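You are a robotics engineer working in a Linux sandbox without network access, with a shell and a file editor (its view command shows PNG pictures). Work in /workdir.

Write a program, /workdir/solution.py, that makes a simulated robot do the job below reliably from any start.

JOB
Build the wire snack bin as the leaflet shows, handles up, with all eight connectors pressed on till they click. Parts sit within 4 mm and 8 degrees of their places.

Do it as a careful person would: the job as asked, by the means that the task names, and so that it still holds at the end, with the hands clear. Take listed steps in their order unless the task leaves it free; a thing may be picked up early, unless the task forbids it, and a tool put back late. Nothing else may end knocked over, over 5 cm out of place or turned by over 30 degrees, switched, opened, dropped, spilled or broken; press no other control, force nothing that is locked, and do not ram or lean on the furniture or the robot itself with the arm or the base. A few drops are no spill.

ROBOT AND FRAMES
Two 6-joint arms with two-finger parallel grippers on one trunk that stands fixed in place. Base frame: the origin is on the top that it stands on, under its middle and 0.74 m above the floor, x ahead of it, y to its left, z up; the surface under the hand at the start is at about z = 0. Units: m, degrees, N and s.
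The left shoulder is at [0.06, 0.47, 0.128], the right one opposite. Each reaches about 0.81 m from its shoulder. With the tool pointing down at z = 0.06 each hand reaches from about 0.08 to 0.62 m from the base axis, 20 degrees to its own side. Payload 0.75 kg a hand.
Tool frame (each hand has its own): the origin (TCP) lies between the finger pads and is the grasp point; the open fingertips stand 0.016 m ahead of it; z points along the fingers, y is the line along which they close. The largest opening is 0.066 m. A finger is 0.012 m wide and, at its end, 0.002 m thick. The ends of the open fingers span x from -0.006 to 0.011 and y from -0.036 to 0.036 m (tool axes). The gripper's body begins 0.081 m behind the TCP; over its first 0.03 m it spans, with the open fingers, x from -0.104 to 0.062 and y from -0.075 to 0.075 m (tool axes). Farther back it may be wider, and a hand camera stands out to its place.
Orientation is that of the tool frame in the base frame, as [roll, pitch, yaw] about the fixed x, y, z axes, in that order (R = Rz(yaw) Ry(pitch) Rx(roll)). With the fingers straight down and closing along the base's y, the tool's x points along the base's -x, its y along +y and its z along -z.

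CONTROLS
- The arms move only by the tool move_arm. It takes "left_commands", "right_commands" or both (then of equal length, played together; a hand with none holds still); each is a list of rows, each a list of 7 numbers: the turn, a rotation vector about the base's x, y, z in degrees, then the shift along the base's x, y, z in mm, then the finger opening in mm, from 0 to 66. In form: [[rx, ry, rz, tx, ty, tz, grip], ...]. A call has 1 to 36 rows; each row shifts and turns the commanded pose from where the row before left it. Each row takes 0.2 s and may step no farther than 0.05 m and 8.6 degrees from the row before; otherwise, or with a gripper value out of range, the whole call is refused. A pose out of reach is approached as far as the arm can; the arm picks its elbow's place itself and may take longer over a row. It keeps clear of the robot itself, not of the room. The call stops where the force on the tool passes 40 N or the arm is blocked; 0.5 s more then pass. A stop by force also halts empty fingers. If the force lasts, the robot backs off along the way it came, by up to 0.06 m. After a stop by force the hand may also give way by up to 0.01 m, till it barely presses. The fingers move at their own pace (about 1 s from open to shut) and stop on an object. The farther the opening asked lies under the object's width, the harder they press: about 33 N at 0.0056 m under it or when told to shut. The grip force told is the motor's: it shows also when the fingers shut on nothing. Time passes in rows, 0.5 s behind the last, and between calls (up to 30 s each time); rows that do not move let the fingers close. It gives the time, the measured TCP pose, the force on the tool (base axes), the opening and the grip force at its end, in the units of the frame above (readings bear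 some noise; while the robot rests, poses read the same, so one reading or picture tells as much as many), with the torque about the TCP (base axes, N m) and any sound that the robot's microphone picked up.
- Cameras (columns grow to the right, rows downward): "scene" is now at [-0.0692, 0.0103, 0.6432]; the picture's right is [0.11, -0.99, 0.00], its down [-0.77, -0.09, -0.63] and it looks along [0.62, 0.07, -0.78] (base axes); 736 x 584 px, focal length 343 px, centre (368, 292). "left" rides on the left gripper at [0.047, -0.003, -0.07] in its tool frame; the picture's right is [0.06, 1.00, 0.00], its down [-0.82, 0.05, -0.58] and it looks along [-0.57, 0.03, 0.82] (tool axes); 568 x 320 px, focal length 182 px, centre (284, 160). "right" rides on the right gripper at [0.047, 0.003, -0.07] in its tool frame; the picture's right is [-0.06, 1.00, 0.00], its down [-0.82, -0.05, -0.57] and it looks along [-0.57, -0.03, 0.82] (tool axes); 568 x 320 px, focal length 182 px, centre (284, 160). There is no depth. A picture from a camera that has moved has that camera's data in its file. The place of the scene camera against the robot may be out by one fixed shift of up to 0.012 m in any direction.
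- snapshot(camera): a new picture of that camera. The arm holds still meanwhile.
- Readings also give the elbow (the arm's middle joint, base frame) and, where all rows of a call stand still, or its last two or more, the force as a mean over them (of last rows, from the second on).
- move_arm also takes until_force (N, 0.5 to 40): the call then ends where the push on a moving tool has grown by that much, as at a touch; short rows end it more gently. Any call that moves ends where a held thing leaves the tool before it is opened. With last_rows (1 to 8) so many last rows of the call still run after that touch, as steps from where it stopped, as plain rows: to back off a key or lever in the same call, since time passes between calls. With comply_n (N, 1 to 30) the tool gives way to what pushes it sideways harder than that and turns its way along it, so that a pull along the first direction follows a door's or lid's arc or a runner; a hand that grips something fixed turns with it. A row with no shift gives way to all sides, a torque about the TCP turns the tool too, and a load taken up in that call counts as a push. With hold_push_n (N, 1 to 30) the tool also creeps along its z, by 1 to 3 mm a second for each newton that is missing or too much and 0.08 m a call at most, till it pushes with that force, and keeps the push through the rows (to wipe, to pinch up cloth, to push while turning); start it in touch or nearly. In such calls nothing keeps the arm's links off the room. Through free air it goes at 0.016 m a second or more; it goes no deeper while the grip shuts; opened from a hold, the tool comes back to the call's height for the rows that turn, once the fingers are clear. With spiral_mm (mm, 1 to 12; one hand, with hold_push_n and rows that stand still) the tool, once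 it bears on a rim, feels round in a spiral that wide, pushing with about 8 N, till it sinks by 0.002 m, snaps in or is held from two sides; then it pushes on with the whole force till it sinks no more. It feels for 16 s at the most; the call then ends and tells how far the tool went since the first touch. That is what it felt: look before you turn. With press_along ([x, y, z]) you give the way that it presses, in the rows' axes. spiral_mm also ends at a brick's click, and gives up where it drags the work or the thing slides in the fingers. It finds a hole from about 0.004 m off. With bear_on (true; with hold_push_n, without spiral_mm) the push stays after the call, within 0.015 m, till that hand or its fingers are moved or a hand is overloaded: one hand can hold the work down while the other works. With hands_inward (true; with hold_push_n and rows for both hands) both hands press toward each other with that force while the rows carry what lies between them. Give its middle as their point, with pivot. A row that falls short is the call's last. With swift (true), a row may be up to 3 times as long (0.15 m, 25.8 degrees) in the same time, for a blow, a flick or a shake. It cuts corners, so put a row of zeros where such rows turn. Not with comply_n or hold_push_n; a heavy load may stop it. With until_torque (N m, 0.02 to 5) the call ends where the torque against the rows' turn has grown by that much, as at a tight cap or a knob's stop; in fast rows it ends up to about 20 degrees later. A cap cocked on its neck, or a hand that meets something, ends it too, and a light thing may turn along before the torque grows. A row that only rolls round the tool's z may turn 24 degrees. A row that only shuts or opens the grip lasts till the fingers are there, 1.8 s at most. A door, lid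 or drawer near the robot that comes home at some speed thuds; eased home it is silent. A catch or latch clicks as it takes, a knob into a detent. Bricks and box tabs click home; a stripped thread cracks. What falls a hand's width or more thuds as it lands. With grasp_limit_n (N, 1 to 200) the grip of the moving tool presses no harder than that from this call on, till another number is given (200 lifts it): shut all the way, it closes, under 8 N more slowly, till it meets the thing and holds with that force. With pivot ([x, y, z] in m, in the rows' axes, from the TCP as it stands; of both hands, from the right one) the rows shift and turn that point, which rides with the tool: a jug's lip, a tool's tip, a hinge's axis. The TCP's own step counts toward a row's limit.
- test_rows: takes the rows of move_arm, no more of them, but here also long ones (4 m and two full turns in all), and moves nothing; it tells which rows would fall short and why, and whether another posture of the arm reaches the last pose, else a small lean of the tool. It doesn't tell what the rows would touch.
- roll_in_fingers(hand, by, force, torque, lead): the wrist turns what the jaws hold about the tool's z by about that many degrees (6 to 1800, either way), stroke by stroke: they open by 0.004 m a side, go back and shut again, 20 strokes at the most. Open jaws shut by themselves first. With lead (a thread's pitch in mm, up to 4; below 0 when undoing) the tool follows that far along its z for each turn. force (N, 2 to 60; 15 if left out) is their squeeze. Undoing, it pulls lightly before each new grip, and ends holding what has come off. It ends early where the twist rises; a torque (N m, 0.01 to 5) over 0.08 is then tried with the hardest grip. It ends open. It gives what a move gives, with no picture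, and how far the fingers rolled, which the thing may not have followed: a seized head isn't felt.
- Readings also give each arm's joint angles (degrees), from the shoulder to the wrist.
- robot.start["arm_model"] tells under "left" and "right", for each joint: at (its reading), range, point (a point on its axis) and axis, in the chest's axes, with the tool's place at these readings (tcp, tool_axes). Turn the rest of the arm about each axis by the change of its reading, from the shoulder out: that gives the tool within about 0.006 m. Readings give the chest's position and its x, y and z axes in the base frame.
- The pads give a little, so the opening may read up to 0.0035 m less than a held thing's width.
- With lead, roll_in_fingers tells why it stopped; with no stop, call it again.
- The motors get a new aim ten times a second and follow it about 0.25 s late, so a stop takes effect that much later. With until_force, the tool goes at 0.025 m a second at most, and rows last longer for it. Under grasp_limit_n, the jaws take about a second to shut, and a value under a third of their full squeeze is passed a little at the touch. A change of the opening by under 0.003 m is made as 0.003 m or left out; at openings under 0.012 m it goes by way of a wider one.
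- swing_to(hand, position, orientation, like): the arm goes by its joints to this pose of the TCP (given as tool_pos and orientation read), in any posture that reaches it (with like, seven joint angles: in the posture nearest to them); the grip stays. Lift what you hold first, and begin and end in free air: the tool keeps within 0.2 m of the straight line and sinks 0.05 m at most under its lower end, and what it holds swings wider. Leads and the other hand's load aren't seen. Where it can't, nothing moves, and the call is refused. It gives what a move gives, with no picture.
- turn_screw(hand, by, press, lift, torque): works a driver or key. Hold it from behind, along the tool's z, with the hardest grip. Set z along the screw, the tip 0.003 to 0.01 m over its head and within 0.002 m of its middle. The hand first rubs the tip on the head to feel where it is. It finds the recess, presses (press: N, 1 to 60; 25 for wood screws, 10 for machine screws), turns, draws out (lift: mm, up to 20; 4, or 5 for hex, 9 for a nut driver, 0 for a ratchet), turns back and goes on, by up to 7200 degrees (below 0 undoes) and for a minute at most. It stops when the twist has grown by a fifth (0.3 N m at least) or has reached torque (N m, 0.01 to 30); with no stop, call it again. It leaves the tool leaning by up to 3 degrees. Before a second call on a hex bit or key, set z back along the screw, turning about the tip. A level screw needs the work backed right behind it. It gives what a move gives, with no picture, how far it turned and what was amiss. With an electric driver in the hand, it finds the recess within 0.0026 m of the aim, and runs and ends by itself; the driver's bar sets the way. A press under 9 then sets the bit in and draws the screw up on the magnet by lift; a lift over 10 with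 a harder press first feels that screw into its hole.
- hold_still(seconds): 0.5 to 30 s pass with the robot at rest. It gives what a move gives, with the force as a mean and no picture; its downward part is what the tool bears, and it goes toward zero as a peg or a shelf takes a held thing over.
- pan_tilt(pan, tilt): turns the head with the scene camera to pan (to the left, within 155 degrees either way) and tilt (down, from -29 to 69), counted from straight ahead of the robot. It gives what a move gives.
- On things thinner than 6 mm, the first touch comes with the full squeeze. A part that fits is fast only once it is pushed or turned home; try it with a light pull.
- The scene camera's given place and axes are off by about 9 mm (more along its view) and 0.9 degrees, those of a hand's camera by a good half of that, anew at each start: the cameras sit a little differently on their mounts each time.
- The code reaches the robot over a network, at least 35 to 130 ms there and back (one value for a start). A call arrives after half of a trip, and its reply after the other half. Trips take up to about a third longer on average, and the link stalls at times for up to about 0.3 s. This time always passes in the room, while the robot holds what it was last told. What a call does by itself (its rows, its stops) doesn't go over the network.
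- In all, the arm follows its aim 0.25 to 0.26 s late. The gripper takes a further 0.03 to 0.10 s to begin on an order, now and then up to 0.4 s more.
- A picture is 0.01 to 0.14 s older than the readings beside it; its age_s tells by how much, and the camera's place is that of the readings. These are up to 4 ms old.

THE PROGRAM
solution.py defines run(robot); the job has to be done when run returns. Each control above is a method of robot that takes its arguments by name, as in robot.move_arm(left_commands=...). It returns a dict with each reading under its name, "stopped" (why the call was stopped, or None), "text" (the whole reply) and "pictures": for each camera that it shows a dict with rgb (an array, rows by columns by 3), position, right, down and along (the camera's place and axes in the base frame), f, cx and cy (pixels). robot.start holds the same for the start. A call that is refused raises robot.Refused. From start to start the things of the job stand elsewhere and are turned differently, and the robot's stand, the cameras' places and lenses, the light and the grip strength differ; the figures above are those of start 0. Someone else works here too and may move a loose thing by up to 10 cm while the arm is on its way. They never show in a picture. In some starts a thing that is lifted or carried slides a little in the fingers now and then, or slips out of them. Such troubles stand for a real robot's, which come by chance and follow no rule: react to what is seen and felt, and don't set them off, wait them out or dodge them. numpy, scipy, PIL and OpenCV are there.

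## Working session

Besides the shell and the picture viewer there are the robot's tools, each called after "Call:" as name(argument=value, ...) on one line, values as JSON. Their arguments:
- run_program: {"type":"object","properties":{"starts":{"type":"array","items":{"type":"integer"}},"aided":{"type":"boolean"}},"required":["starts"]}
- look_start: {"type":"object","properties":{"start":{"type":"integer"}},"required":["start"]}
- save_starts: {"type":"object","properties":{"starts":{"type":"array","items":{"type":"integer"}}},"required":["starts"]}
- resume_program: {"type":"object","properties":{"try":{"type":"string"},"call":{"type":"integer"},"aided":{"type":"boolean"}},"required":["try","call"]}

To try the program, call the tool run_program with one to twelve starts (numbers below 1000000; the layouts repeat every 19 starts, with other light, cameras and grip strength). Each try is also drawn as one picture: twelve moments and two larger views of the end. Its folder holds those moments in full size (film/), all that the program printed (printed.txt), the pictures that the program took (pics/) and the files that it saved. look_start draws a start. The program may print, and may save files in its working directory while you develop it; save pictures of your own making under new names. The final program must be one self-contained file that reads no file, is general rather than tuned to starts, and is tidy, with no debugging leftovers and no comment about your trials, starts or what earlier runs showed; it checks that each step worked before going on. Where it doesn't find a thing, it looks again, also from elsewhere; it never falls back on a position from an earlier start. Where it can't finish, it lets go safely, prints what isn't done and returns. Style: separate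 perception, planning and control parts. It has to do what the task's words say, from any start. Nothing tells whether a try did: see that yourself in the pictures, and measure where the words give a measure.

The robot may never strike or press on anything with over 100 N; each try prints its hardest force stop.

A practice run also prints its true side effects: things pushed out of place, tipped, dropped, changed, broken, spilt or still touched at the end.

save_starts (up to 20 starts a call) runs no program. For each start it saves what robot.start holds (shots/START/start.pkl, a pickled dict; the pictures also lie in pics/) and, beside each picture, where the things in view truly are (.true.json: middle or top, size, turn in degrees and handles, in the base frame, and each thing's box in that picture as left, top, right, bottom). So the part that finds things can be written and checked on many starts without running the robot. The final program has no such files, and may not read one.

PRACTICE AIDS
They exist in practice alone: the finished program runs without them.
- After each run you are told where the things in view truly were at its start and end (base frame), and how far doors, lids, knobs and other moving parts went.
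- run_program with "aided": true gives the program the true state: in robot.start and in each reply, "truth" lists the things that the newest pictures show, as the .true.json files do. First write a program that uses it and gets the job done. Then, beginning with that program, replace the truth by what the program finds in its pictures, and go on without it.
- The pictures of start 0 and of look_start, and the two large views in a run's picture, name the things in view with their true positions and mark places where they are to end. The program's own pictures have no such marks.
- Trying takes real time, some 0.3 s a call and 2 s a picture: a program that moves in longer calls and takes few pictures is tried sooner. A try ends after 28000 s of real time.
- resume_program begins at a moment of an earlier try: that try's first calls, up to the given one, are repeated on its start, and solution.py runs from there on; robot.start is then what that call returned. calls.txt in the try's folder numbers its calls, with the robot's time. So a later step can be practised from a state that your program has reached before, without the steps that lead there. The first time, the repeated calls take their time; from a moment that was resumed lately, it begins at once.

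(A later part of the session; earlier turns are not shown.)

```bash
cd /workdir; python3 -c "
import json,glob,pickle
for s in range(19):
    d=pickle.load(open(f'shots/{s}/start.pkl','rb'))
    print('START',s, d['left_tool_pos'], d['right_tool_pos'], d['head pan, tilt'], d['chest position'], d['pictures']['scene']['position'], d['pictures']['scene']['f'],d['pictures']['left']['f'], d['arm_model']['left']['point'][0])
    seen={}
    for c in ['scene','left','right']:
        for t in json.load(open(f'shots/{s}/pics/000_{c}.true.json'))['things']:
            seen[(t['name'],tuple(t['centre']))]=t
    for k in sorted(seen):
        t=seen[k]; print('   ',t['name'],t['centre'],t['size'],t['yaw'],t['tilt'],t['foot_top_z'])
"
```

```text
START 0 [0.2996, 0.2931, 0.3123] [0.3959, -0.4698, 0.2048] [6.4, 51.2] [0.0, 0.0002, 0.1279] [-0.0692  0.0103  0.6432] 343.0 182.4 [0.06, 0.47, -0.048]
    connector tray [0.517, 0.408, 0.006] [0.21, 0.27, 0.011] 92.0 0 [0.0, 0.011]
    foot connector [0.474, 0.362, 0.022] [0.036, 0.036, 0.035] -59.0 0 [0.004, 0.039]
    foot connector [0.546, 0.404, 0.022] [0.036, 0.036, 0.035] 14.0 0 [0.004, 0.039]
    foot connector [0.615, 0.452, 0.022] [0.036, 0.036, 0.035] 92.0 0 [0.004, 0.039]
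    foot connector [0.619, 0.372, 0.022] [0.036, 0.036, 0.035] 92.0 0 [0.004, 0.039]
    long wire panel [0.519, -0.265, 0.073] [0.214, 0.004, 0.138] 173.0 2 [0.004, 0.142]
    long wire panel [0.53, -0.169, 0.073] [0.214, 0.004, 0.138] 173.0 2 [0.004, 0.142]
    panel tray [0.527, -0.196, 0.011] [0.21, 0.27, 0.022] 83.0 0 [0.0, 0.022]
    short wire panel [0.525, -0.217, 0.062] [0.144, 0.004, 0.115] 173.0 2 [0.004, 0.119]
    short wire panel [0.536, -0.122, 0.062] [0.144, 0.004, 0.115] 173.0 2 [0.004, 0.119]
    top connector [0.323, 0.387, 0.015] [0.036, 0.036, 0.03] -87.0 0 [0.0, 0.03]
    top connector [0.334, 0.455, 0.015] [0.036, 0.036, 0.03] 159.0 0 [0.0, 0.03]
    top connector [0.481, 0.473, 0.019] [0.036, 0.036, 0.03] -105.0 0 [0.004, 0.034]
    top connector [0.485, 0.43, 0.019] [0.036, 0.036, 0.03] 70.0 0 [0.004, 0.034]
    wire bin leaflet [0.187, 0.121, 0.133] [0.42, 0.193, 0.265] 94.0 0 [0.0, 0.265]
    wire floor panel [0.518, 0.068, 0.008] [0.256, 0.186, 0.016] -168.0 0 [0.0, 0.016]
START 1 [0.372, 0.3638, 0.2412] [0.2896, -0.0119, 0.209] [10.8, 44.8] [0.0001, -0.0, 0.128] [-0.0627  0.0185  0.6539] 305.8 182.4 [0.06, 0.47, -0.048]
    connector tray [0.523, 0.424, 0.006] [0.21, 0.27, 0.011] 93.0 0 [0.0, 0.011]
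    foot connector [0.554, 0.466, 0.022] [0.036, 0.036, 0.035] 93.0 0 [0.004, 0.039]
    foot connector [0.558, 0.386, 0.022] [0.036, 0.036, 0.035] 93.0 0 [0.004, 0.039]
    foot connector [0.614, 0.479, 0.022] [0.036, 0.036, 0.035] -125.0 0 [0.004, 0.039]
    foot connector [0.623, 0.412, 0.022] [0.036, 0.036, 0.035] 108.0 0 [0.004, 0.039]
    long wire panel [0.486, -0.285, 0.073] [0.214, 0.004, 0.138] 173.0 2 [0.004, 0.142]
    long wire panel [0.498, -0.19, 0.073] [0.214, 0.004, 0.138] 173.0 2 [0.004, 0.142]
    panel tray [0.495, -0.216, 0.011] [0.21, 0.27, 0.022] 83.0 0 [0.0, 0.022]
    short wire panel [0.492, -0.238, 0.062] [0.144, 0.004, 0.115] 173.0 2 [0.004, 0.119]
    short wire panel [0.504, -0.142, 0.062] [0.144, 0.004, 0.115] 173.0 2 [0.004, 0.119]
    top connector [0.322, 0.375, 0.015] [0.036, 0.036, 0.03] 3.0 0 [0.0, 0.03]
    top connector [0.337, 0.457, 0.015] [0.036, 0.036, 0.03] -149.0 0 [0.0, 0.03]
    top connector [0.42, 0.459, 0.019] [0.036, 0.036, 0.03] 93.0 0 [0.004, 0.034]
    top connector [0.494, 0.486, 0.019] [0.036, 0.036, 0.03] -48.0 0 [0.004, 0.034]
    wire bin leaflet [0.191, 0.087, 0.133] [0.42, 0.193, 0.265] 87.0 0 [0.0, 0.265]
    wire floor panel [0.505, 0.113, 0.008] [0.256, 0.186, 0.016] 126.0 0 [0.0, 0.016]
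START 2 [0.3243, 0.381, 0.3416] [0.2896, -0.0101, 0.2088] [1.1, 38.9] [-0.0, -0.0001, 0.128] [-0.0551  0.002   0.6643] 303.5 182.4 [0.06, 0.47, -0.048]
    connector tray [0.51, 0.385, 0.006] [0.21, 0.27, 0.011] 90.0 0 [0.0, 0.011]
    foot connector [0.329, 0.371, 0.018] [0.036, 0.036, 0.035] -67.0 0 [0.0, 0.035]
    foot connector [0.543, 0.425, 0.022] [0.036, 0.036, 0.035] 90.0 0 [0.004, 0.039]
    foot connector [0.56, 0.357, 0.022] [0.036, 0.036, 0.035] -2.0 0 [0.004, 0.039]
    foot connector [0.602, 0.451, 0.022] [0.036, 0.036, 0.035] -53.0 0 [0.004, 0.039]
    long wire panel [0.476, -0.3, 0.073] [0.214, 0.004, 0.138] 161.0 2 [0.004, 0.142]
    long wire panel [0.506, -0.209, 0.073] [0.214, 0.004, 0.138] 161.0 2 [0.004, 0.142]
    panel tray [0.498, -0.234, 0.011] [0.21, 0.27, 0.022] 71.0 0 [0.0, 0.022]
    short wire panel [0.491, -0.255, 0.062] [0.144, 0.004, 0.115] 161.0 2 [0.004, 0.119]
    short wire panel [0.521, -0.164, 0.062] [0.144, 0.004, 0.115] 161.0 2 [0.004, 0.119]
    top connector [0.324, 0.443, 0.015] [0.036, 0.036, 0.03] 53.0 0 [0.0, 0.03]
    top connector [0.409, 0.345, 0.019] [0.036, 0.036, 0.03] 90.0 0 [0.004, 0.034]
    top connector [0.485, 0.367, 0.019] [0.036, 0.036, 0.03] 135.0 0 [0.004, 0.034]
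    top connector [0.49, 0.467, 0.019] [0.036, 0.036, 0.03] -84.0 0 [0.004, 0.034]
    wire bin leaflet [0.194, 0.048, 0.133] [0.42, 0.193, 0.265] 91.0 0 [0.0, 0.265]
    wire floor panel [0.483, 0.066, 0.008] [0.256, 0.186, 0.016] 174.0 0 [0.0, 0.016]
START 3 [0.2778, 0.3124, 0.326] [0.2901, -0.0007, 0.2096] [10.9, 46.0] [-0.0, -0.0002, 0.128] [-0.0641  0.0185  0.6518] 300.3 182.4 [0.06, 0.47, -0.048]
    foot connector [0.392, 0.403, 0.018] [0.036, 0.036, 0.035] -79.0 0 [0.0, 0.035]
    foot connector [0.474, 0.486, 0.022] [0.036, 0.036, 0.035] -135.0 0 [0.004, 0.039]
    foot connector [0.596, 0.393, 0.022] [0.036, 0.036, 0.035] -113.0 0 [0.004, 0.039]
    foot connector [0.655, 0.495, 0.022] [0.036, 0.036, 0.035] 125.0 0 [0.004, 0.039]
    long wire panel [0.522, -0.233, 0.073] [0.214, 0.004, 0.138] 165.0 2 [0.004, 0.142]
    long wire panel [0.547, -0.14, 0.073] [0.214, 0.004, 0.138] 165.0 2 [0.004, 0.142]
    panel tray [0.54, -0.166, 0.011] [0.21, 0.27, 0.022] 75.0 0 [0.0, 0.022]
    short wire panel [0.534, -0.187, 0.062] [0.144, 0.004, 0.115] 165.0 2 [0.004, 0.119]
    short wire panel [0.559, -0.094, 0.062] [0.144, 0.004, 0.115] 165.0 2 [0.004, 0.119]
    top connector [0.377, 0.487, 0.015] [0.036, 0.036, 0.03] 83.0 0 [0.0, 0.03]
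    top connector [0.459, 0.395, 0.019] [0.036, 0.036, 0.03] 90.0 0 [0.004, 0.034]
    top connector [0.526, 0.395, 0.019] [0.036, 0.036, 0.03] 90.0 0 [0.004, 0.034]
    top connector [0.535, 0.446, 0.019] [0.036, 0.036, 0.03] -3.0 0 [0.004, 0.034]
    wire bin leaflet [0.232, 0.025, 0.133] [0.42, 0.193, 0.265] 85.0 0 [0.0, 0.265]
    wire floor panel [0.534, 0.12, 0.008] [0.256, 0.186, 0.016] -8.0 0 [0.0, 0.016]
START 4 [0.2641, 0.7713, 0.1993] [0.375, -0.6513, 0.1961] [-0.2, 45.4] [-0.0, -0.0001, 0.128] [-6.160e-02 -4.000e-04  6.527e-01] 311.1 182.4 [0.06, 0.47, -0.048]
    foot connector [0.531, 0.268, 0.022] [0.036, 0.036, 0.035] -178.0 0 [0.004, 0.039]
    foot connector [0.597, 0.302, 0.022] [0.036, 0.036, 0.035] -99.0 0 [0.004, 0.039]
    foot connector [0.616, 0.368, 0.022] [0.036, 0.036, 0.035] -179.0 0 [0.004, 0.039]
    foot connector [0.672, 0.363, 0.022] [0.036, 0.036, 0.035] 38.0 0 [0.004, 0.039]
    long wire panel [0.55, -0.273, 0.073] [0.214, 0.004, 0.138] -173.0 2 [0.004, 0.142]
    long wire panel [0.561, -0.368, 0.073] [0.214, 0.004, 0.138] -173.0 2 [0.004, 0.142]
    panel tray [0.553, -0.3, 0.011] [0.21, 0.27, 0.022] 97.0 0 [0.0, 0.022]
    short wire panel [0.544, -0.226, 0.062] [0.144, 0.004, 0.115] -173.0 2 [0.004, 0.119]
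    short wire panel [0.555, -0.321, 0.062] [0.144, 0.004, 0.115] -173.0 2 [0.004, 0.119]
    top connector [0.377, 0.344, 0.015] [0.036, 0.036, 0.03] 92.0 0 [0.0, 0.03]
    top connector [0.46, 0.359, 0.019] [0.036, 0.036, 0.03] 81.0 0 [0.004, 0.034]
    top connector [0.471, 0.251, 0.019] [0.036, 0.036, 0.03] 90.0 0 [0.004, 0.034]
    top connector [0.528, 0.368, 0.019] [0.036, 0.036, 0.03] 76.0 0 [0.004, 0.034]
    wire floor panel [0.55, 0.001, 0.008] [0.256, 0.186, 0.016] -106.0 0 [0.0, 0.016]
START 5 [0.3203, 0.3807, 0.2861] [0.2896, 0.005, 0.2093] [12.0, 51.6] [-0.0001, 0.0002, 0.128] [-0.071   0.0188  0.6426] 337.3 182.4 [0.06, 0.47, -0.048]
    connector tray [0.517, 0.386, 0.006] [0.21, 0.27, 0.011] 91.0 0 [0.0, 0.011]
    foot connector [0.502, 0.446, 0.022] [0.036, 0.036, 0.035] -80.0 0 [0.004, 0.039]
    foot connector [0.551, 0.346, 0.022] [0.036, 0.036, 0.035] 91.0 0 [0.004, 0.039]
    foot connector [0.561, 0.455, 0.022] [0.036, 0.036, 0.035] -30.0 0 [0.004, 0.039]
    foot connector [0.618, 0.347, 0.022] [0.036, 0.036, 0.035] 91.0 0 [0.004, 0.039]
    long wire panel [0.527, -0.263, 0.073] [0.214, 0.004, 0.138] 176.0 2 [0.004, 0.142]
    long wire panel [0.535, -0.167, 0.073] [0.214, 0.004, 0.138] 176.0 2 [0.004, 0.142]
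    panel tray [0.533, -0.194, 0.011] [0.21, 0.27, 0.022] 86.0 0 [0.0, 0.022]
    short wire panel [0.531, -0.215, 0.062] [0.144, 0.004, 0.115] 176.0 2 [0.004, 0.119]
    short wire panel [0.538, -0.12, 0.062] [0.144, 0.004, 0.115] 176.0 2 [0.004, 0.119]
    top connector [0.346, 0.382, 0.015] [0.036, 0.036, 0.03] 31.0 0 [0.0, 0.03]
    top connector [0.409, 0.415, 0.019] [0.036, 0.036, 0.03] 180.0 0 [0.004, 0.034]
    top connector [0.414, 0.468, 0.019] [0.036, 0.036, 0.03] -48.0 0 [0.004, 0.034]
    top connector [0.484, 0.346, 0.019] [0.036, 0.036, 0.03] 91.0 0 [0.004, 0.034]
    wire bin leaflet [0.175, 0.115, 0.133] [0.42, 0.193, 0.265] 90.0 0 [0.0, 0.265]
    wire floor panel [0.497, 0.131, 0.008] [0.256, 0.186, 0.016] 19.0 0 [0.0, 0.016]
START 6 [0.3317, 0.4354, 0.2651] [0.3956, -0.4703, 0.2041] [4.9, 52.2] [-0.0001, -0.0001, 0.1281] [-0.0702  0.0077  0.6416] 301.8 182.4 [0.06, 0.47, -0.048]
    connector tray [0.524, 0.389, 0.006] [0.21, 0.27, 0.011] 86.0 0 [0.0, 0.011]
    foot connector [0.324, 0.374, 0.018] [0.036, 0.036, 0.035] -177.0 0 [0.0, 0.035]
    foot connector [0.339, 0.459, 0.018] [0.036, 0.036, 0.035] 155.0 0 [0.0, 0.035]
    foot connector [0.549, 0.347, 0.022] [0.036, 0.036, 0.035] -159.0 0 [0.004, 0.039]
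    foot connector [0.621, 0.342, 0.022] [0.036, 0.036, 0.035] 86.0 0 [0.004, 0.039]
    long wire panel [0.464, -0.288, 0.073] [0.214, 0.004, 0.138] 176.0 2 [0.004, 0.142]
    long wire panel [0.471, -0.192, 0.073] [0.214, 0.004, 0.138] 176.0 2 [0.004, 0.142]
    panel tray [0.469, -0.219, 0.011] [0.21, 0.27, 0.022] 86.0 0 [0.0, 0.022]
    short wire panel [0.467, -0.24, 0.062] [0.144, 0.004, 0.115] 176.0 2 [0.004, 0.119]
    short wire panel [0.474, -0.145, 0.062] [0.144, 0.004, 0.115] 176.0 2 [0.004, 0.119]
    top connector [0.426, 0.435, 0.019] [0.036, 0.036, 0.03] 86.0 0 [0.004, 0.034]
    top connector [0.487, 0.393, 0.019] [0.036, 0.036, 0.03] 142.0 0 [0.004, 0.034]
    top connector [0.502, 0.469, 0.019] [0.036, 0.036, 0.03] 60.0 0 [0.004, 0.034]
    top connector [0.631, 0.44, 0.019] [0.036, 0.036, 0.03] 130.0 0 [0.004, 0.034]
    wire floor panel [0.518, 0.073, 0.008] [0.256, 0.186, 0.016] 98.0 0 [0.0, 0.016]
START 7 [0.3165, 0.3589, 0.3385] [0.3959, -0.4694, 0.2051] [9.1, 49.4] [-0.0, -0.0001, 0.128] [-0.0675  0.0149  0.6461] 341.4 182.4 [0.06, 0.47, -0.048]
    connector tray [0.51, 0.435, 0.006] [0.21, 0.27, 0.011] 90.0 0 [0.0, 0.011]
    foot connector [0.514, 0.503, 0.022] [0.036, 0.036, 0.035] 106.0 0 [0.004, 0.039]
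    foot connector [0.543, 0.395, 0.022] [0.036, 0.036, 0.035] 90.0 0 [0.004, 0.039]
    foot connector [0.606, 0.431, 0.022] [0.036, 0.036, 0.035] -16.0 0 [0.004, 0.039]
    foot connector [0.609, 0.518, 0.022] [0.036, 0.036, 0.035] 159.0 0 [0.004, 0.039]
    long wire panel [0.511, -0.104, 0.073] [0.214, 0.004, 0.138] -175.0 2 [0.004, 0.142]
    long wire panel [0.519, -0.2, 0.073] [0.214, 0.004, 0.138] -175.0 2 [0.004, 0.142]
    panel tray [0.513, -0.131, 0.011] [0.21, 0.27, 0.022] 95.0 0 [0.0, 0.022]
    short wire panel [0.507, -0.057, 0.062] [0.144, 0.004, 0.115] -175.0 2 [0.004, 0.119]
    short wire panel [0.515, -0.153, 0.062] [0.144, 0.004, 0.115] -175.0 2 [0.004, 0.119]
    top connector [0.324, 0.431, 0.015] [0.036, 0.036, 0.03] 163.0 0 [0.0, 0.03]
    top connector [0.348, 0.492, 0.015] [0.036, 0.036, 0.03] 18.0 0 [0.0, 0.03]
    top connector [0.417, 0.519, 0.019] [0.036, 0.036, 0.03] -45.0 0 [0.004, 0.034]
    top connector [0.469, 0.419, 0.019] [0.036, 0.036, 0.03] 4.0 0 [0.004, 0.034]
    wire bin leaflet [0.2, 0.099, 0.133] [0.42, 0.193, 0.265] 100.0 0 [0.0, 0.265]
    wire floor panel [0.51, 0.154, 0.008] [0.256, 0.186, 0.016] -34.0 0 [0.0, 0.016]
START 8 [0.3152, 0.2758, 0.312] [0.3966, -0.4704, 0.205] [2.7, 53.1] [-0.0, -0.0, 0.1282] [-0.0712  0.0041  0.6402] 284.1 182.4 [0.06, 0.47, -0.048]
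    connector tray [0.509, 0.382, 0.006] [0.21, 0.27, 0.011] 90.0 0 [0.0, 0.011]
    foot connector [0.33, 0.479, 0.018] [0.036, 0.036, 0.035] 123.0 0 [0.0, 0.035]
    foot connector [0.542, 0.342, 0.022] [0.036, 0.036, 0.035] 90.0 0 [0.004, 0.039]
    foot connector [0.542, 0.422, 0.022] [0.036, 0.036, 0.035] 90.0 0 [0.004, 0.039]
    foot connector [0.599, 0.399, 0.022] [0.036, 0.036, 0.035] -52.0 0 [0.004, 0.039]
    long wire panel [0.516, -0.285, 0.073] [0.214, 0.004, 0.138] 178.0 2 [0.004, 0.142]
    long wire panel [0.52, -0.19, 0.073] [0.214, 0.004, 0.138] 178.0 2 [0.004, 0.142]
    panel tray [0.518, -0.216, 0.011] [0.21, 0.27, 0.022] 88.0 0 [0.0, 0.022]
    short wire panel [0.518, -0.238, 0.062] [0.144, 0.004, 0.115] 178.0 2 [0.004, 0.119]
    short wire panel [0.521, -0.142, 0.062] [0.144, 0.004, 0.115] 178.0 2 [0.004, 0.119]
    top connector [0.332, 0.385, 0.015] [0.036, 0.036, 0.03] -162.0 0 [0.0, 0.03]
    top connector [0.408, 0.425, 0.019] [0.036, 0.036, 0.03] -170.0 0 [0.004, 0.034]
    top connector [0.417, 0.345, 0.019] [0.036, 0.036, 0.03] 132.0 0 [0.004, 0.034]
    top connector [0.475, 0.341, 0.019] [0.036, 0.036, 0.03] 90.0 0 [0.004, 0.034]
    wire bin leaflet [0.207, 0.124, 0.133] [0.42, 0.193, 0.265] 88.0 0 [0.0, 0.265]
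    wire floor panel [0.493, 0.085, 0.008] [0.256, 0.186, 0.016] 148.0 0 [0.0, 0.016]
START 9 [0.2986, 0.3595, 0.3016] [0.2898, 0.0035, 0.2086] [4.9, 51.0] [0.0002, -0.0002, 0.1279] [-0.0687  0.0078  0.6436] 359.6 182.4 [0.06, 0.47, -0.048]
    connector tray [0.52, 0.428, 0.006] [0.21, 0.27, 0.011] 98.0 0 [0.0, 0.011]
    foot connector [0.43, 0.405, 0.022] [0.036, 0.036, 0.035] 63.0 0 [0.004, 0.039]
    foot connector [0.56, 0.477, 0.022] [0.036, 0.036, 0.035] 89.0 0 [0.004, 0.039]
    foot connector [0.613, 0.483, 0.022] [0.036, 0.036, 0.035] 98.0 0 [0.004, 0.039]
    foot connector [0.625, 0.403, 0.022] [0.036, 0.036, 0.035] 98.0 0 [0.004, 0.039]
    long wire panel [0.526, -0.186, 0.073] [0.214, 0.004, 0.138] -179.0 2 [0.004, 0.142]
    long wire panel [0.528, -0.282, 0.073] [0.214, 0.004, 0.138] -179.0 2 [0.004, 0.142]
    panel tray [0.527, -0.212, 0.011] [0.21, 0.27, 0.022] 91.0 0 [0.0, 0.022]
    short wire panel [0.525, -0.138, 0.062] [0.144, 0.004, 0.115] -179.0 2 [0.004, 0.119]
    short wire panel [0.527, -0.234, 0.062] [0.144, 0.004, 0.115] -179.0 2 [0.004, 0.119]
    top connector [0.325, 0.354, 0.015] [0.036, 0.036, 0.03] -86.0 0 [0.0, 0.03]
    top connector [0.327, 0.443, 0.015] [0.036, 0.036, 0.03] 93.0 0 [0.0, 0.03]
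    top connector [0.416, 0.463, 0.019] [0.036, 0.036, 0.03] -94.0 0 [0.004, 0.034]
    top connector [0.492, 0.384, 0.019] [0.036, 0.036, 0.03] 98.0 0 [0.004, 0.034]
    wire bin leaflet [0.2, 0.0, 0.133] [0.42, 0.193, 0.265] 93.0 0 [0.0, 0.265]
    wire floor panel [0.482, 0.136, 0.008] [0.256, 0.186, 0.016] -27.0 0 [0.0, 0.016]
START 10 [0.3426, 0.2405, 0.2432] [0.3604, -0.6749, 0.1937] [-0.7, 46.7] [0.0001, -0.0, 0.1279] [-0.063  -0.0011  0.6507] 381.8 182.4 [0.06, 0.47, -0.048]
    connector tray [0.567, 0.295, 0.006] [0.21, 0.27, 0.011] 88.0 0 [0.0, 0.011]
    foot connector [0.375, 0.388, 0.018] [0.036, 0.036, 0.035] -166.0 0 [0.0, 0.035]
    foot connector [0.39, 0.287, 0.018] [0.036, 0.036, 0.035] -71.0 0 [0.0, 0.035]
    foot connector [0.633, 0.269, 0.022] [0.036, 0.036, 0.035] 2.0 0 [0.004, 0.039]
    foot connector [0.656, 0.359, 0.022] [0.036, 0.036, 0.035] -4.0 0 [0.004, 0.039]
    long wire panel [0.515, -0.396, 0.073] [0.214, 0.004, 0.138] 156.0 2 [0.004, 0.142]
    long wire panel [0.553, -0.308, 0.073] [0.214, 0.004, 0.138] 156.0 2 [0.004, 0.142]
    panel tray [0.543, -0.332, 0.011] [0.21, 0.27, 0.022] 66.0 0 [0.0, 0.022]
    short wire panel [0.534, -0.352, 0.062] [0.144, 0.004, 0.115] 156.0 2 [0.004, 0.119]
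    short wire panel [0.572, -0.264, 0.062] [0.144, 0.004, 0.115] 156.0 2 [0.004, 0.119]
    top connector [0.468, 0.339, 0.019] [0.036, 0.036, 0.03] 88.0 0 [0.004, 0.034]
    top connector [0.519, 0.372, 0.019] [0.036, 0.036, 0.03] 87.0 0 [0.004, 0.034]
    top connector [0.527, 0.277, 0.019] [0.036, 0.036, 0.03] -74.0 0 [0.004, 0.034]
    top connector [0.578, 0.369, 0.019] [0.036, 0.036, 0.03] -153.0 0 [0.004, 0.034]
    wire bin leaflet [0.213, -0.093, 0.133] [0.42, 0.193, 0.265] 75.0 0 [0.0, 0.265]
    wire floor panel [0.608, -0.029, 0.008] [0.256, 0.186, 0.016] 96.0 0 [0.0, 0.016]
START 11 [0.3393, 0.3284, 0.3113] [0.396, -0.47, 0.2042] [5.3, 55.0] [0.0, -0.0001, 0.128] [-0.074   0.008   0.6373] 354.9 182.4 [0.06, 0.47, -0.048]
    connector tray [0.513, 0.393, 0.006] [0.21, 0.27, 0.011] 90.0 0 [0.0, 0.011]
    foot connector [0.331, 0.343, 0.018] [0.036, 0.036, 0.035] 129.0 0 [0.0, 0.035]
    foot connector [0.478, 0.405, 0.022] [0.036, 0.036, 0.035] -173.0 0 [0.004, 0.039]
    foot connector [0.563, 0.355, 0.022] [0.036, 0.036, 0.035] 54.0 0 [0.004, 0.039]
    foot connector [0.626, 0.437, 0.022] [0.036, 0.036, 0.035] -150.0 0 [0.004, 0.039]
    long wire panel [0.482, -0.174, 0.073] [0.214, 0.004, 0.138] -167.0 2 [0.004, 0.142]
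    long wire panel [0.504, -0.268, 0.073] [0.214, 0.004, 0.138] -167.0 2 [0.004, 0.142]
    panel tray [0.488, -0.2, 0.011] [0.21, 0.27, 0.022] 103.0 0 [0.0, 0.022]
    short wire panel [0.471, -0.128, 0.062] [0.144, 0.004, 0.115] -167.0 2 [0.004, 0.119]
    short wire panel [0.493, -0.222, 0.062] [0.144, 0.004, 0.115] -167.0 2 [0.004, 0.119]
    top connector [0.326, 0.464, 0.015] [0.036, 0.036, 0.03] -119.0 0 [0.0, 0.03]
    top connector [0.41, 0.403, 0.019] [0.036, 0.036, 0.03] 171.0 0 [0.004, 0.034]
    top connector [0.416, 0.468, 0.019] [0.036, 0.036, 0.03] 173.0 0 [0.004, 0.034]
    top connector [0.479, 0.353, 0.019] [0.036, 0.036, 0.03] 90.0 0 [0.004, 0.034]
    wire bin leaflet [0.187, 0.038, 0.133] [0.42, 0.193, 0.265] 96.0 0 [0.0, 0.265]
    wire floor panel [0.483, 0.139, 0.008] [0.256, 0.186, 0.016] 10.0 0 [0.0, 0.016]
START 12 [0.3079, 0.3211, 0.2736] [0.2895, -0.0173, 0.2096] [12.3, 39.0] [0.0, -0.0001, 0.1278] [-0.0575  0.0224  0.6641] 324.8 182.4 [0.06, 0.47, -0.048]
    connector tray [0.51, 0.385, 0.006] [0.21, 0.27, 0.011] 90.0 0 [0.0, 0.011]
    foot connector [0.322, 0.359, 0.018] [0.036, 0.036, 0.035] 130.0 0 [0.0, 0.035]
    foot connector [0.54, 0.388, 0.022] [0.036, 0.036, 0.035] -119.0 0 [0.004, 0.039]
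    foot connector [0.61, 0.425, 0.022] [0.036, 0.036, 0.035] 90.0 0 [0.004, 0.039]
    foot connector [0.611, 0.358, 0.022] [0.036, 0.036, 0.035] 57.0 0 [0.004, 0.039]
    long wire panel [0.546, -0.201, 0.073] [0.214, 0.004, 0.138] -179.0 2 [0.004, 0.142]
    long wire panel [0.548, -0.297, 0.073] [0.214, 0.004, 0.138] -179.0 2 [0.004, 0.142]
    panel tray [0.546, -0.228, 0.011] [0.21, 0.27, 0.022] 91.0 0 [0.0, 0.022]
    short wire panel [0.545, -0.154, 0.062] [0.144, 0.004, 0.115] -179.0 2 [0.004, 0.119]
    short wire panel [0.547, -0.25, 0.062] [0.144, 0.004, 0.115] -179.0 2 [0.004, 0.119]
    top connector [0.333, 0.427, 0.015] [0.036, 0.036, 0.03] 100.0 0 [0.0, 0.03]
    top connector [0.438, 0.355, 0.019] [0.036, 0.036, 0.03] 28.0 0 [0.004, 0.034]
    top connector [0.448, 0.442, 0.019] [0.036, 0.036, 0.03] -38.0 0 [0.004, 0.034]
    top connector [0.54, 0.459, 0.019] [0.036, 0.036, 0.03] 24.0 0 [0.004, 0.034]
    wire bin leaflet [0.203, 0.075, 0.133] [0.42, 0.193, 0.265] 92.0 0 [0.0, 0.265]
    wire floor panel [0.531, 0.077, 0.008] [0.256, 0.186, 0.016] -104.0 0 [0.0, 0.016]
START 13 [0.3113, 0.3641, 0.2987] [0.2898, -0.012, 0.2316] [6.6, 55.7] [-0.0002, -0.0, 0.1279] [-0.0751  0.0097  0.6363] 351.2 182.4 [0.06, 0.47, -0.048]
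    connector tray [0.531, 0.421, 0.006] [0.21, 0.27, 0.011] 94.0 0 [0.0, 0.011]
    foot connector [0.32, 0.469, 0.018] [0.036, 0.036, 0.035] 37.0 0 [0.0, 0.035]
    foot connector [0.502, 0.386, 0.022] [0.036, 0.036, 0.035] 54.0 0 [0.004, 0.039]
    foot connector [0.567, 0.383, 0.022] [0.036, 0.036, 0.035] 94.0 0 [0.004, 0.039]
    foot connector [0.623, 0.412, 0.022] [0.036, 0.036, 0.035] 64.0 0 [0.004, 0.039]
    long wire panel [0.508, -0.188, 0.073] [0.214, 0.004, 0.138] -173.0 2 [0.004, 0.142]
    long wire panel [0.519, -0.283, 0.073] [0.214, 0.004, 0.138] -173.0 2 [0.004, 0.142]
    panel tray [0.511, -0.214, 0.011] [0.21, 0.27, 0.022] 97.0 0 [0.0, 0.022]
    short wire panel [0.502, -0.14, 0.062] [0.144, 0.004, 0.115] -173.0 2 [0.004, 0.119]
    short wire panel [0.514, -0.236, 0.062] [0.144, 0.004, 0.115] -173.0 2 [0.004, 0.119]
    top connector [0.336, 0.4, 0.015] [0.036, 0.036, 0.03] -85.0 0 [0.0, 0.03]
    top connector [0.421, 0.444, 0.019] [0.036, 0.036, 0.03] -7.0 0 [0.004, 0.034]
    top connector [0.495, 0.458, 0.019] [0.036, 0.036, 0.03] 94.0 0 [0.004, 0.034]
    top connector [0.574, 0.487, 0.019] [0.036, 0.036, 0.03] -144.0 0 [0.004, 0.034]
    wire bin leaflet [0.179, 0.003, 0.133] [0.42, 0.193, 0.265] 95.0 0 [0.0, 0.265]
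    wire floor panel [0.495, 0.082, 0.008] [0.256, 0.186, 0.016] -153.0 0 [0.0, 0.016]
START 14 [0.2743, 0.2245, 0.3097] [0.396, -0.4699, 0.2049] [-1.1, 38.5] [-0.0, -0.0001, 0.1282] [-0.0547 -0.0021  0.665 ] 288.7 182.4 [0.06, 0.47, -0.048]
    connector tray [0.51, 0.385, 0.006] [0.21, 0.27, 0.011] 90.0 0 [0.0, 0.011]
    foot connector [0.534, 0.467, 0.022] [0.036, 0.036, 0.035] 20.0 0 [0.004, 0.039]
    foot connector [0.543, 0.345, 0.022] [0.036, 0.036, 0.035] 90.0 0 [0.004, 0.039]
    foot connector [0.599, 0.414, 0.022] [0.036, 0.036, 0.035] -148.0 0 [0.004, 0.039]
    foot connector [0.61, 0.345, 0.022] [0.036, 0.036, 0.035] 90.0 0 [0.004, 0.039]
    long wire panel [0.442, -0.294, 0.073] [0.214, 0.004, 0.138] 158.0 2 [0.004, 0.142]
    long wire panel [0.478, -0.205, 0.073] [0.214, 0.004, 0.138] 158.0 2 [0.004, 0.142]
    panel tray [0.468, -0.23, 0.011] [0.21, 0.27, 0.022] 68.0 0 [0.0, 0.022]
    short wire panel [0.46, -0.25, 0.062] [0.144, 0.004, 0.115] 158.0 2 [0.004, 0.119]
    short wire panel [0.496, -0.161, 0.062] [0.144, 0.004, 0.115] 158.0 2 [0.004, 0.119]
    top connector [0.335, 0.406, 0.015] [0.036, 0.036, 0.03] 18.0 0 [0.0, 0.03]
    top connector [0.409, 0.345, 0.019] [0.036, 0.036, 0.03] 90.0 0 [0.004, 0.034]
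    top connector [0.451, 0.431, 0.019] [0.036, 0.036, 0.03] -27.0 0 [0.004, 0.034]
    top connector [0.476, 0.345, 0.019] [0.036, 0.036, 0.03] 90.0 0 [0.004, 0.034]
    wire bin leaflet [0.181, 0.075, 0.133] [0.42, 0.193, 0.265] 92.0 0 [0.0, 0.265]
    wire floor panel [0.48, 0.111, 0.008] [0.256, 0.186, 0.016] 76.0 0 [0.0, 0.016]
START 15 [0.3845, 0.3832, 0.2809] [0.29, 0.0043, 0.209] [1.2, 47.8] [0.0001, 0.0002, 0.128] [-0.0643  0.002   0.6488] 363.8 182.4 [0.06, 0.47, -0.048]
    connector tray [0.51, 0.385, 0.006] [0.21, 0.27, 0.011] 90.0 0 [0.0, 0.011]
    foot connector [0.543, 0.345, 0.022] [0.036, 0.036, 0.035] 90.0 0 [0.004, 0.039]
    foot connector [0.543, 0.425, 0.022] [0.036, 0.036, 0.035] 90.0 0 [0.004, 0.039]
    foot connector [0.61, 0.345, 0.022] [0.036, 0.036, 0.035] 90.0 0 [0.004, 0.039]
    foot connector [0.618, 0.462, 0.022] [0.036, 0.036, 0.035] 154.0 0 [0.004, 0.039]
    long wire panel [0.473, -0.289, 0.073] [0.214, 0.004, 0.138] 166.0 2 [0.004, 0.142]
    long wire panel [0.496, -0.196, 0.073] [0.214, 0.004, 0.138] 166.0 2 [0.004, 0.142]
    panel tray [0.489, -0.222, 0.011] [0.21, 0.27, 0.022] 76.0 0 [0.0, 0.022]
    short wire panel [0.484, -0.243, 0.062] [0.144, 0.004, 0.115] 166.0 2 [0.004, 0.119]
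    short wire panel [0.508, -0.15, 0.062] [0.144, 0.004, 0.115] 166.0 2 [0.004, 0.119]
    top connector [0.35, 0.381, 0.015] [0.036, 0.036, 0.03] 94.0 0 [0.0, 0.03]
    top connector [0.421, 0.404, 0.019] [0.036, 0.036, 0.03] 114.0 0 [0.004, 0.034]
    top connector [0.476, 0.345, 0.019] [0.036, 0.036, 0.03] 90.0 0 [0.004, 0.034]
    top connector [0.485, 0.442, 0.019] [0.036, 0.036, 0.03] -15.0 0 [0.004, 0.034]
    wire bin leaflet [0.183, 0.14, 0.133] [0.42, 0.193, 0.265] 83.0 0 [0.0, 0.265]
    wire floor panel [0.489, 0.092, 0.008] [0.256, 0.186, 0.016] 124.0 0 [0.0, 0.016]
START 16 [0.3725, 0.416, 0.2877] [0.3957, -0.4702, 0.2046] [10.5, 49.7] [0.0, 0.0001, 0.1277] [-0.0682  0.017   0.6457] 376.4 182.4 [0.06, 0.47, -0.048]
    connector tray [0.521, 0.426, 0.006] [0.21, 0.27, 0.011] 89.0 0 [0.0, 0.011]
    foot connector [0.496, 0.397, 0.022] [0.036, 0.036, 0.035] 76.0 0 [0.004, 0.039]
    foot connector [0.553, 0.385, 0.022] [0.036, 0.036, 0.035] 89.0 0 [0.004, 0.039]
    foot connector [0.622, 0.463, 0.022] [0.036, 0.036, 0.035] 89.0 0 [0.004, 0.039]
    foot connector [0.624, 0.384, 0.022] [0.036, 0.036, 0.035] 84.0 0 [0.004, 0.039]
    long wire panel [0.473, -0.25, 0.073] [0.214, 0.004, 0.138] 175.0 2 [0.004, 0.142]
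    long wire panel [0.482, -0.155, 0.073] [0.214, 0.004, 0.138] 175.0 2 [0.004, 0.142]
    panel tray [0.479, -0.181, 0.011] [0.21, 0.27, 0.022] 85.0 0 [0.0, 0.022]
    short wire panel [0.477, -0.203, 0.062] [0.144, 0.004, 0.115] 175.0 2 [0.004, 0.119]
    short wire panel [0.486, -0.107, 0.062] [0.144, 0.004, 0.115] 175.0 2 [0.004, 0.119]
    top connector [0.324, 0.383, 0.015] [0.036, 0.036, 0.03] 144.0 0 [0.0, 0.03]
    top connector [0.326, 0.464, 0.015] [0.036, 0.036, 0.03] 5.0 0 [0.0, 0.03]
    top connector [0.419, 0.388, 0.019] [0.036, 0.036, 0.03] 89.0 0 [0.004, 0.034]
    top connector [0.454, 0.495, 0.019] [0.036, 0.036, 0.03] 45.0 0 [0.004, 0.034]
    wire bin leaflet [0.18, 0.097, 0.133] [0.42, 0.193, 0.265] 86.0 0 [0.0, 0.265]
    wire floor panel [0.485, 0.128, 0.008] [0.256, 0.186, 0.016] -158.0 0 [0.0, 0.016]
START 17 [0.3042, 0.2873, 0.3119] [0.3527, -0.0341, 0.2093] [2.3, 45.0] [-0.0001, 0.0, 0.128] [-0.0613  0.0039  0.6534] 330.0 182.4 [0.06, 0.47, -0.048]
    connector tray [0.518, 0.422, 0.006] [0.21, 0.27, 0.011] 89.0 0 [0.0, 0.011]
    foot connector [0.55, 0.381, 0.022] [0.036, 0.036, 0.035] 89.0 0 [0.004, 0.039]
    foot connector [0.552, 0.461, 0.022] [0.036, 0.036, 0.035] 89.0 0 [0.004, 0.039]
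    foot connector [0.617, 0.38, 0.022] [0.036, 0.036, 0.035] 89.0 0 [0.004, 0.039]
    foot connector [0.632, 0.478, 0.022] [0.036, 0.036, 0.035] 145.0 0 [0.004, 0.039]
    long wire panel [0.51, -0.298, 0.073] [0.214, 0.004, 0.138] 170.0 2 [0.004, 0.142]
    long wire panel [0.526, -0.203, 0.073] [0.214, 0.004, 0.138] 170.0 2 [0.004, 0.142]
    panel tray [0.522, -0.23, 0.011] [0.21, 0.27, 0.022] 80.0 0 [0.0, 0.022]
    short wire panel [0.518, -0.251, 0.062] [0.144, 0.004, 0.115] 170.0 2 [0.004, 0.119]
    short wire panel [0.535, -0.156, 0.062] [0.144, 0.004, 0.115] 170.0 2 [0.004, 0.119]
    top connector [0.34, 0.44, 0.015] [0.036, 0.036, 0.03] 146.0 0 [0.0, 0.03]
    top connector [0.414, 0.422, 0.019] [0.036, 0.036, 0.03] 93.0 0 [0.004, 0.034]
    top connector [0.483, 0.383, 0.019] [0.036, 0.036, 0.03] 89.0 0 [0.004, 0.034]
    top connector [0.493, 0.499, 0.019] [0.036, 0.036, 0.03] 8.0 0 [0.004, 0.034]
    wire bin leaflet [0.195, 0.023, 0.133] [0.42, 0.193, 0.265] 85.0 0 [0.0, 0.265]
    wire floor panel [0.489, 0.073, 0.008] [0.256, 0.186, 0.016] 65.0 0 [0.0, 0.016]
START 18 [0.3678, 0.346, 0.2546] [0.2896, 0.0062, 0.2092] [10.6, 55.5] [-0.0001, -0.0001, 0.128] [-0.0758  0.0157  0.6366] 331.6 182.4 [0.06, 0.47, -0.048]
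    connector tray [0.51, 0.385, 0.006] [0.21, 0.27, 0.011] 90.0 0 [0.0, 0.011]
    foot connector [0.486, 0.34, 0.022] [0.036, 0.036, 0.035] -162.0 0 [0.004, 0.039]
    foot connector [0.547, 0.4, 0.022] [0.036, 0.036, 0.035] -24.0 0 [0.004, 0.039]
    foot connector [0.61, 0.345, 0.022] [0.036, 0.036, 0.035] 90.0 0 [0.004, 0.039]
    foot connector [0.61, 0.425, 0.022] [0.036, 0.036, 0.035] 90.0 0 [0.004, 0.039]
    long wire panel [0.488, -0.167, 0.073] [0.214, 0.004, 0.138] -167.0 2 [0.004, 0.142]
    long wire panel [0.509, -0.26, 0.073] [0.214, 0.004, 0.138] -167.0 2 [0.004, 0.142]
    panel tray [0.494, -0.193, 0.011] [0.21, 0.27, 0.022] 103.0 0 [0.0, 0.022]
    short wire panel [0.478, -0.12, 0.062] [0.144, 0.004, 0.115] -167.0 2 [0.004, 0.119]
    short wire panel [0.499, -0.214, 0.062] [0.144, 0.004, 0.115] -167.0 2 [0.004, 0.119]
    top connector [0.33, 0.422, 0.015] [0.036, 0.036, 0.03] -45.0 0 [0.0, 0.03]
    top connector [0.341, 0.349, 0.015] [0.036, 0.036, 0.03] 150.0 0 [0.0, 0.03]
    top connector [0.403, 0.45, 0.019] [0.036, 0.036, 0.03] -19.0 0 [0.004, 0.034]
    top connector [0.408, 0.354, 0.019] [0.036, 0.036, 0.03] 88.0 0 [0.004, 0.034]
    wire bin leaflet [0.178, 0.118, 0.133] [0.42, 0.193, 0.265] 85.0 0 [0.0, 0.265]
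    wire floor panel [0.523, 0.146, 0.008] [0.256, 0.186, 0.016] 9.0 0 [0.0, 0.016]
```

```bash
cd /workdir; python3 -c "
from PIL import Image
import pickle
ims=[Image.fromarray(pickle.load(open(f'shots/{s}/start.pkl','rb'))['pictures']['scene']['rgb']) for s in range(19)]
for k in range(0,19,6):
    W=Image.new('RGB',(736*3,584*2))
    for i,im in enumerate(ims[k:k+6]): W.paste(im,(736*(i%3),584*(i//3)))
    W.save(f'/tmp/scene_{k}.png')
"
```

```text
(no output)
```

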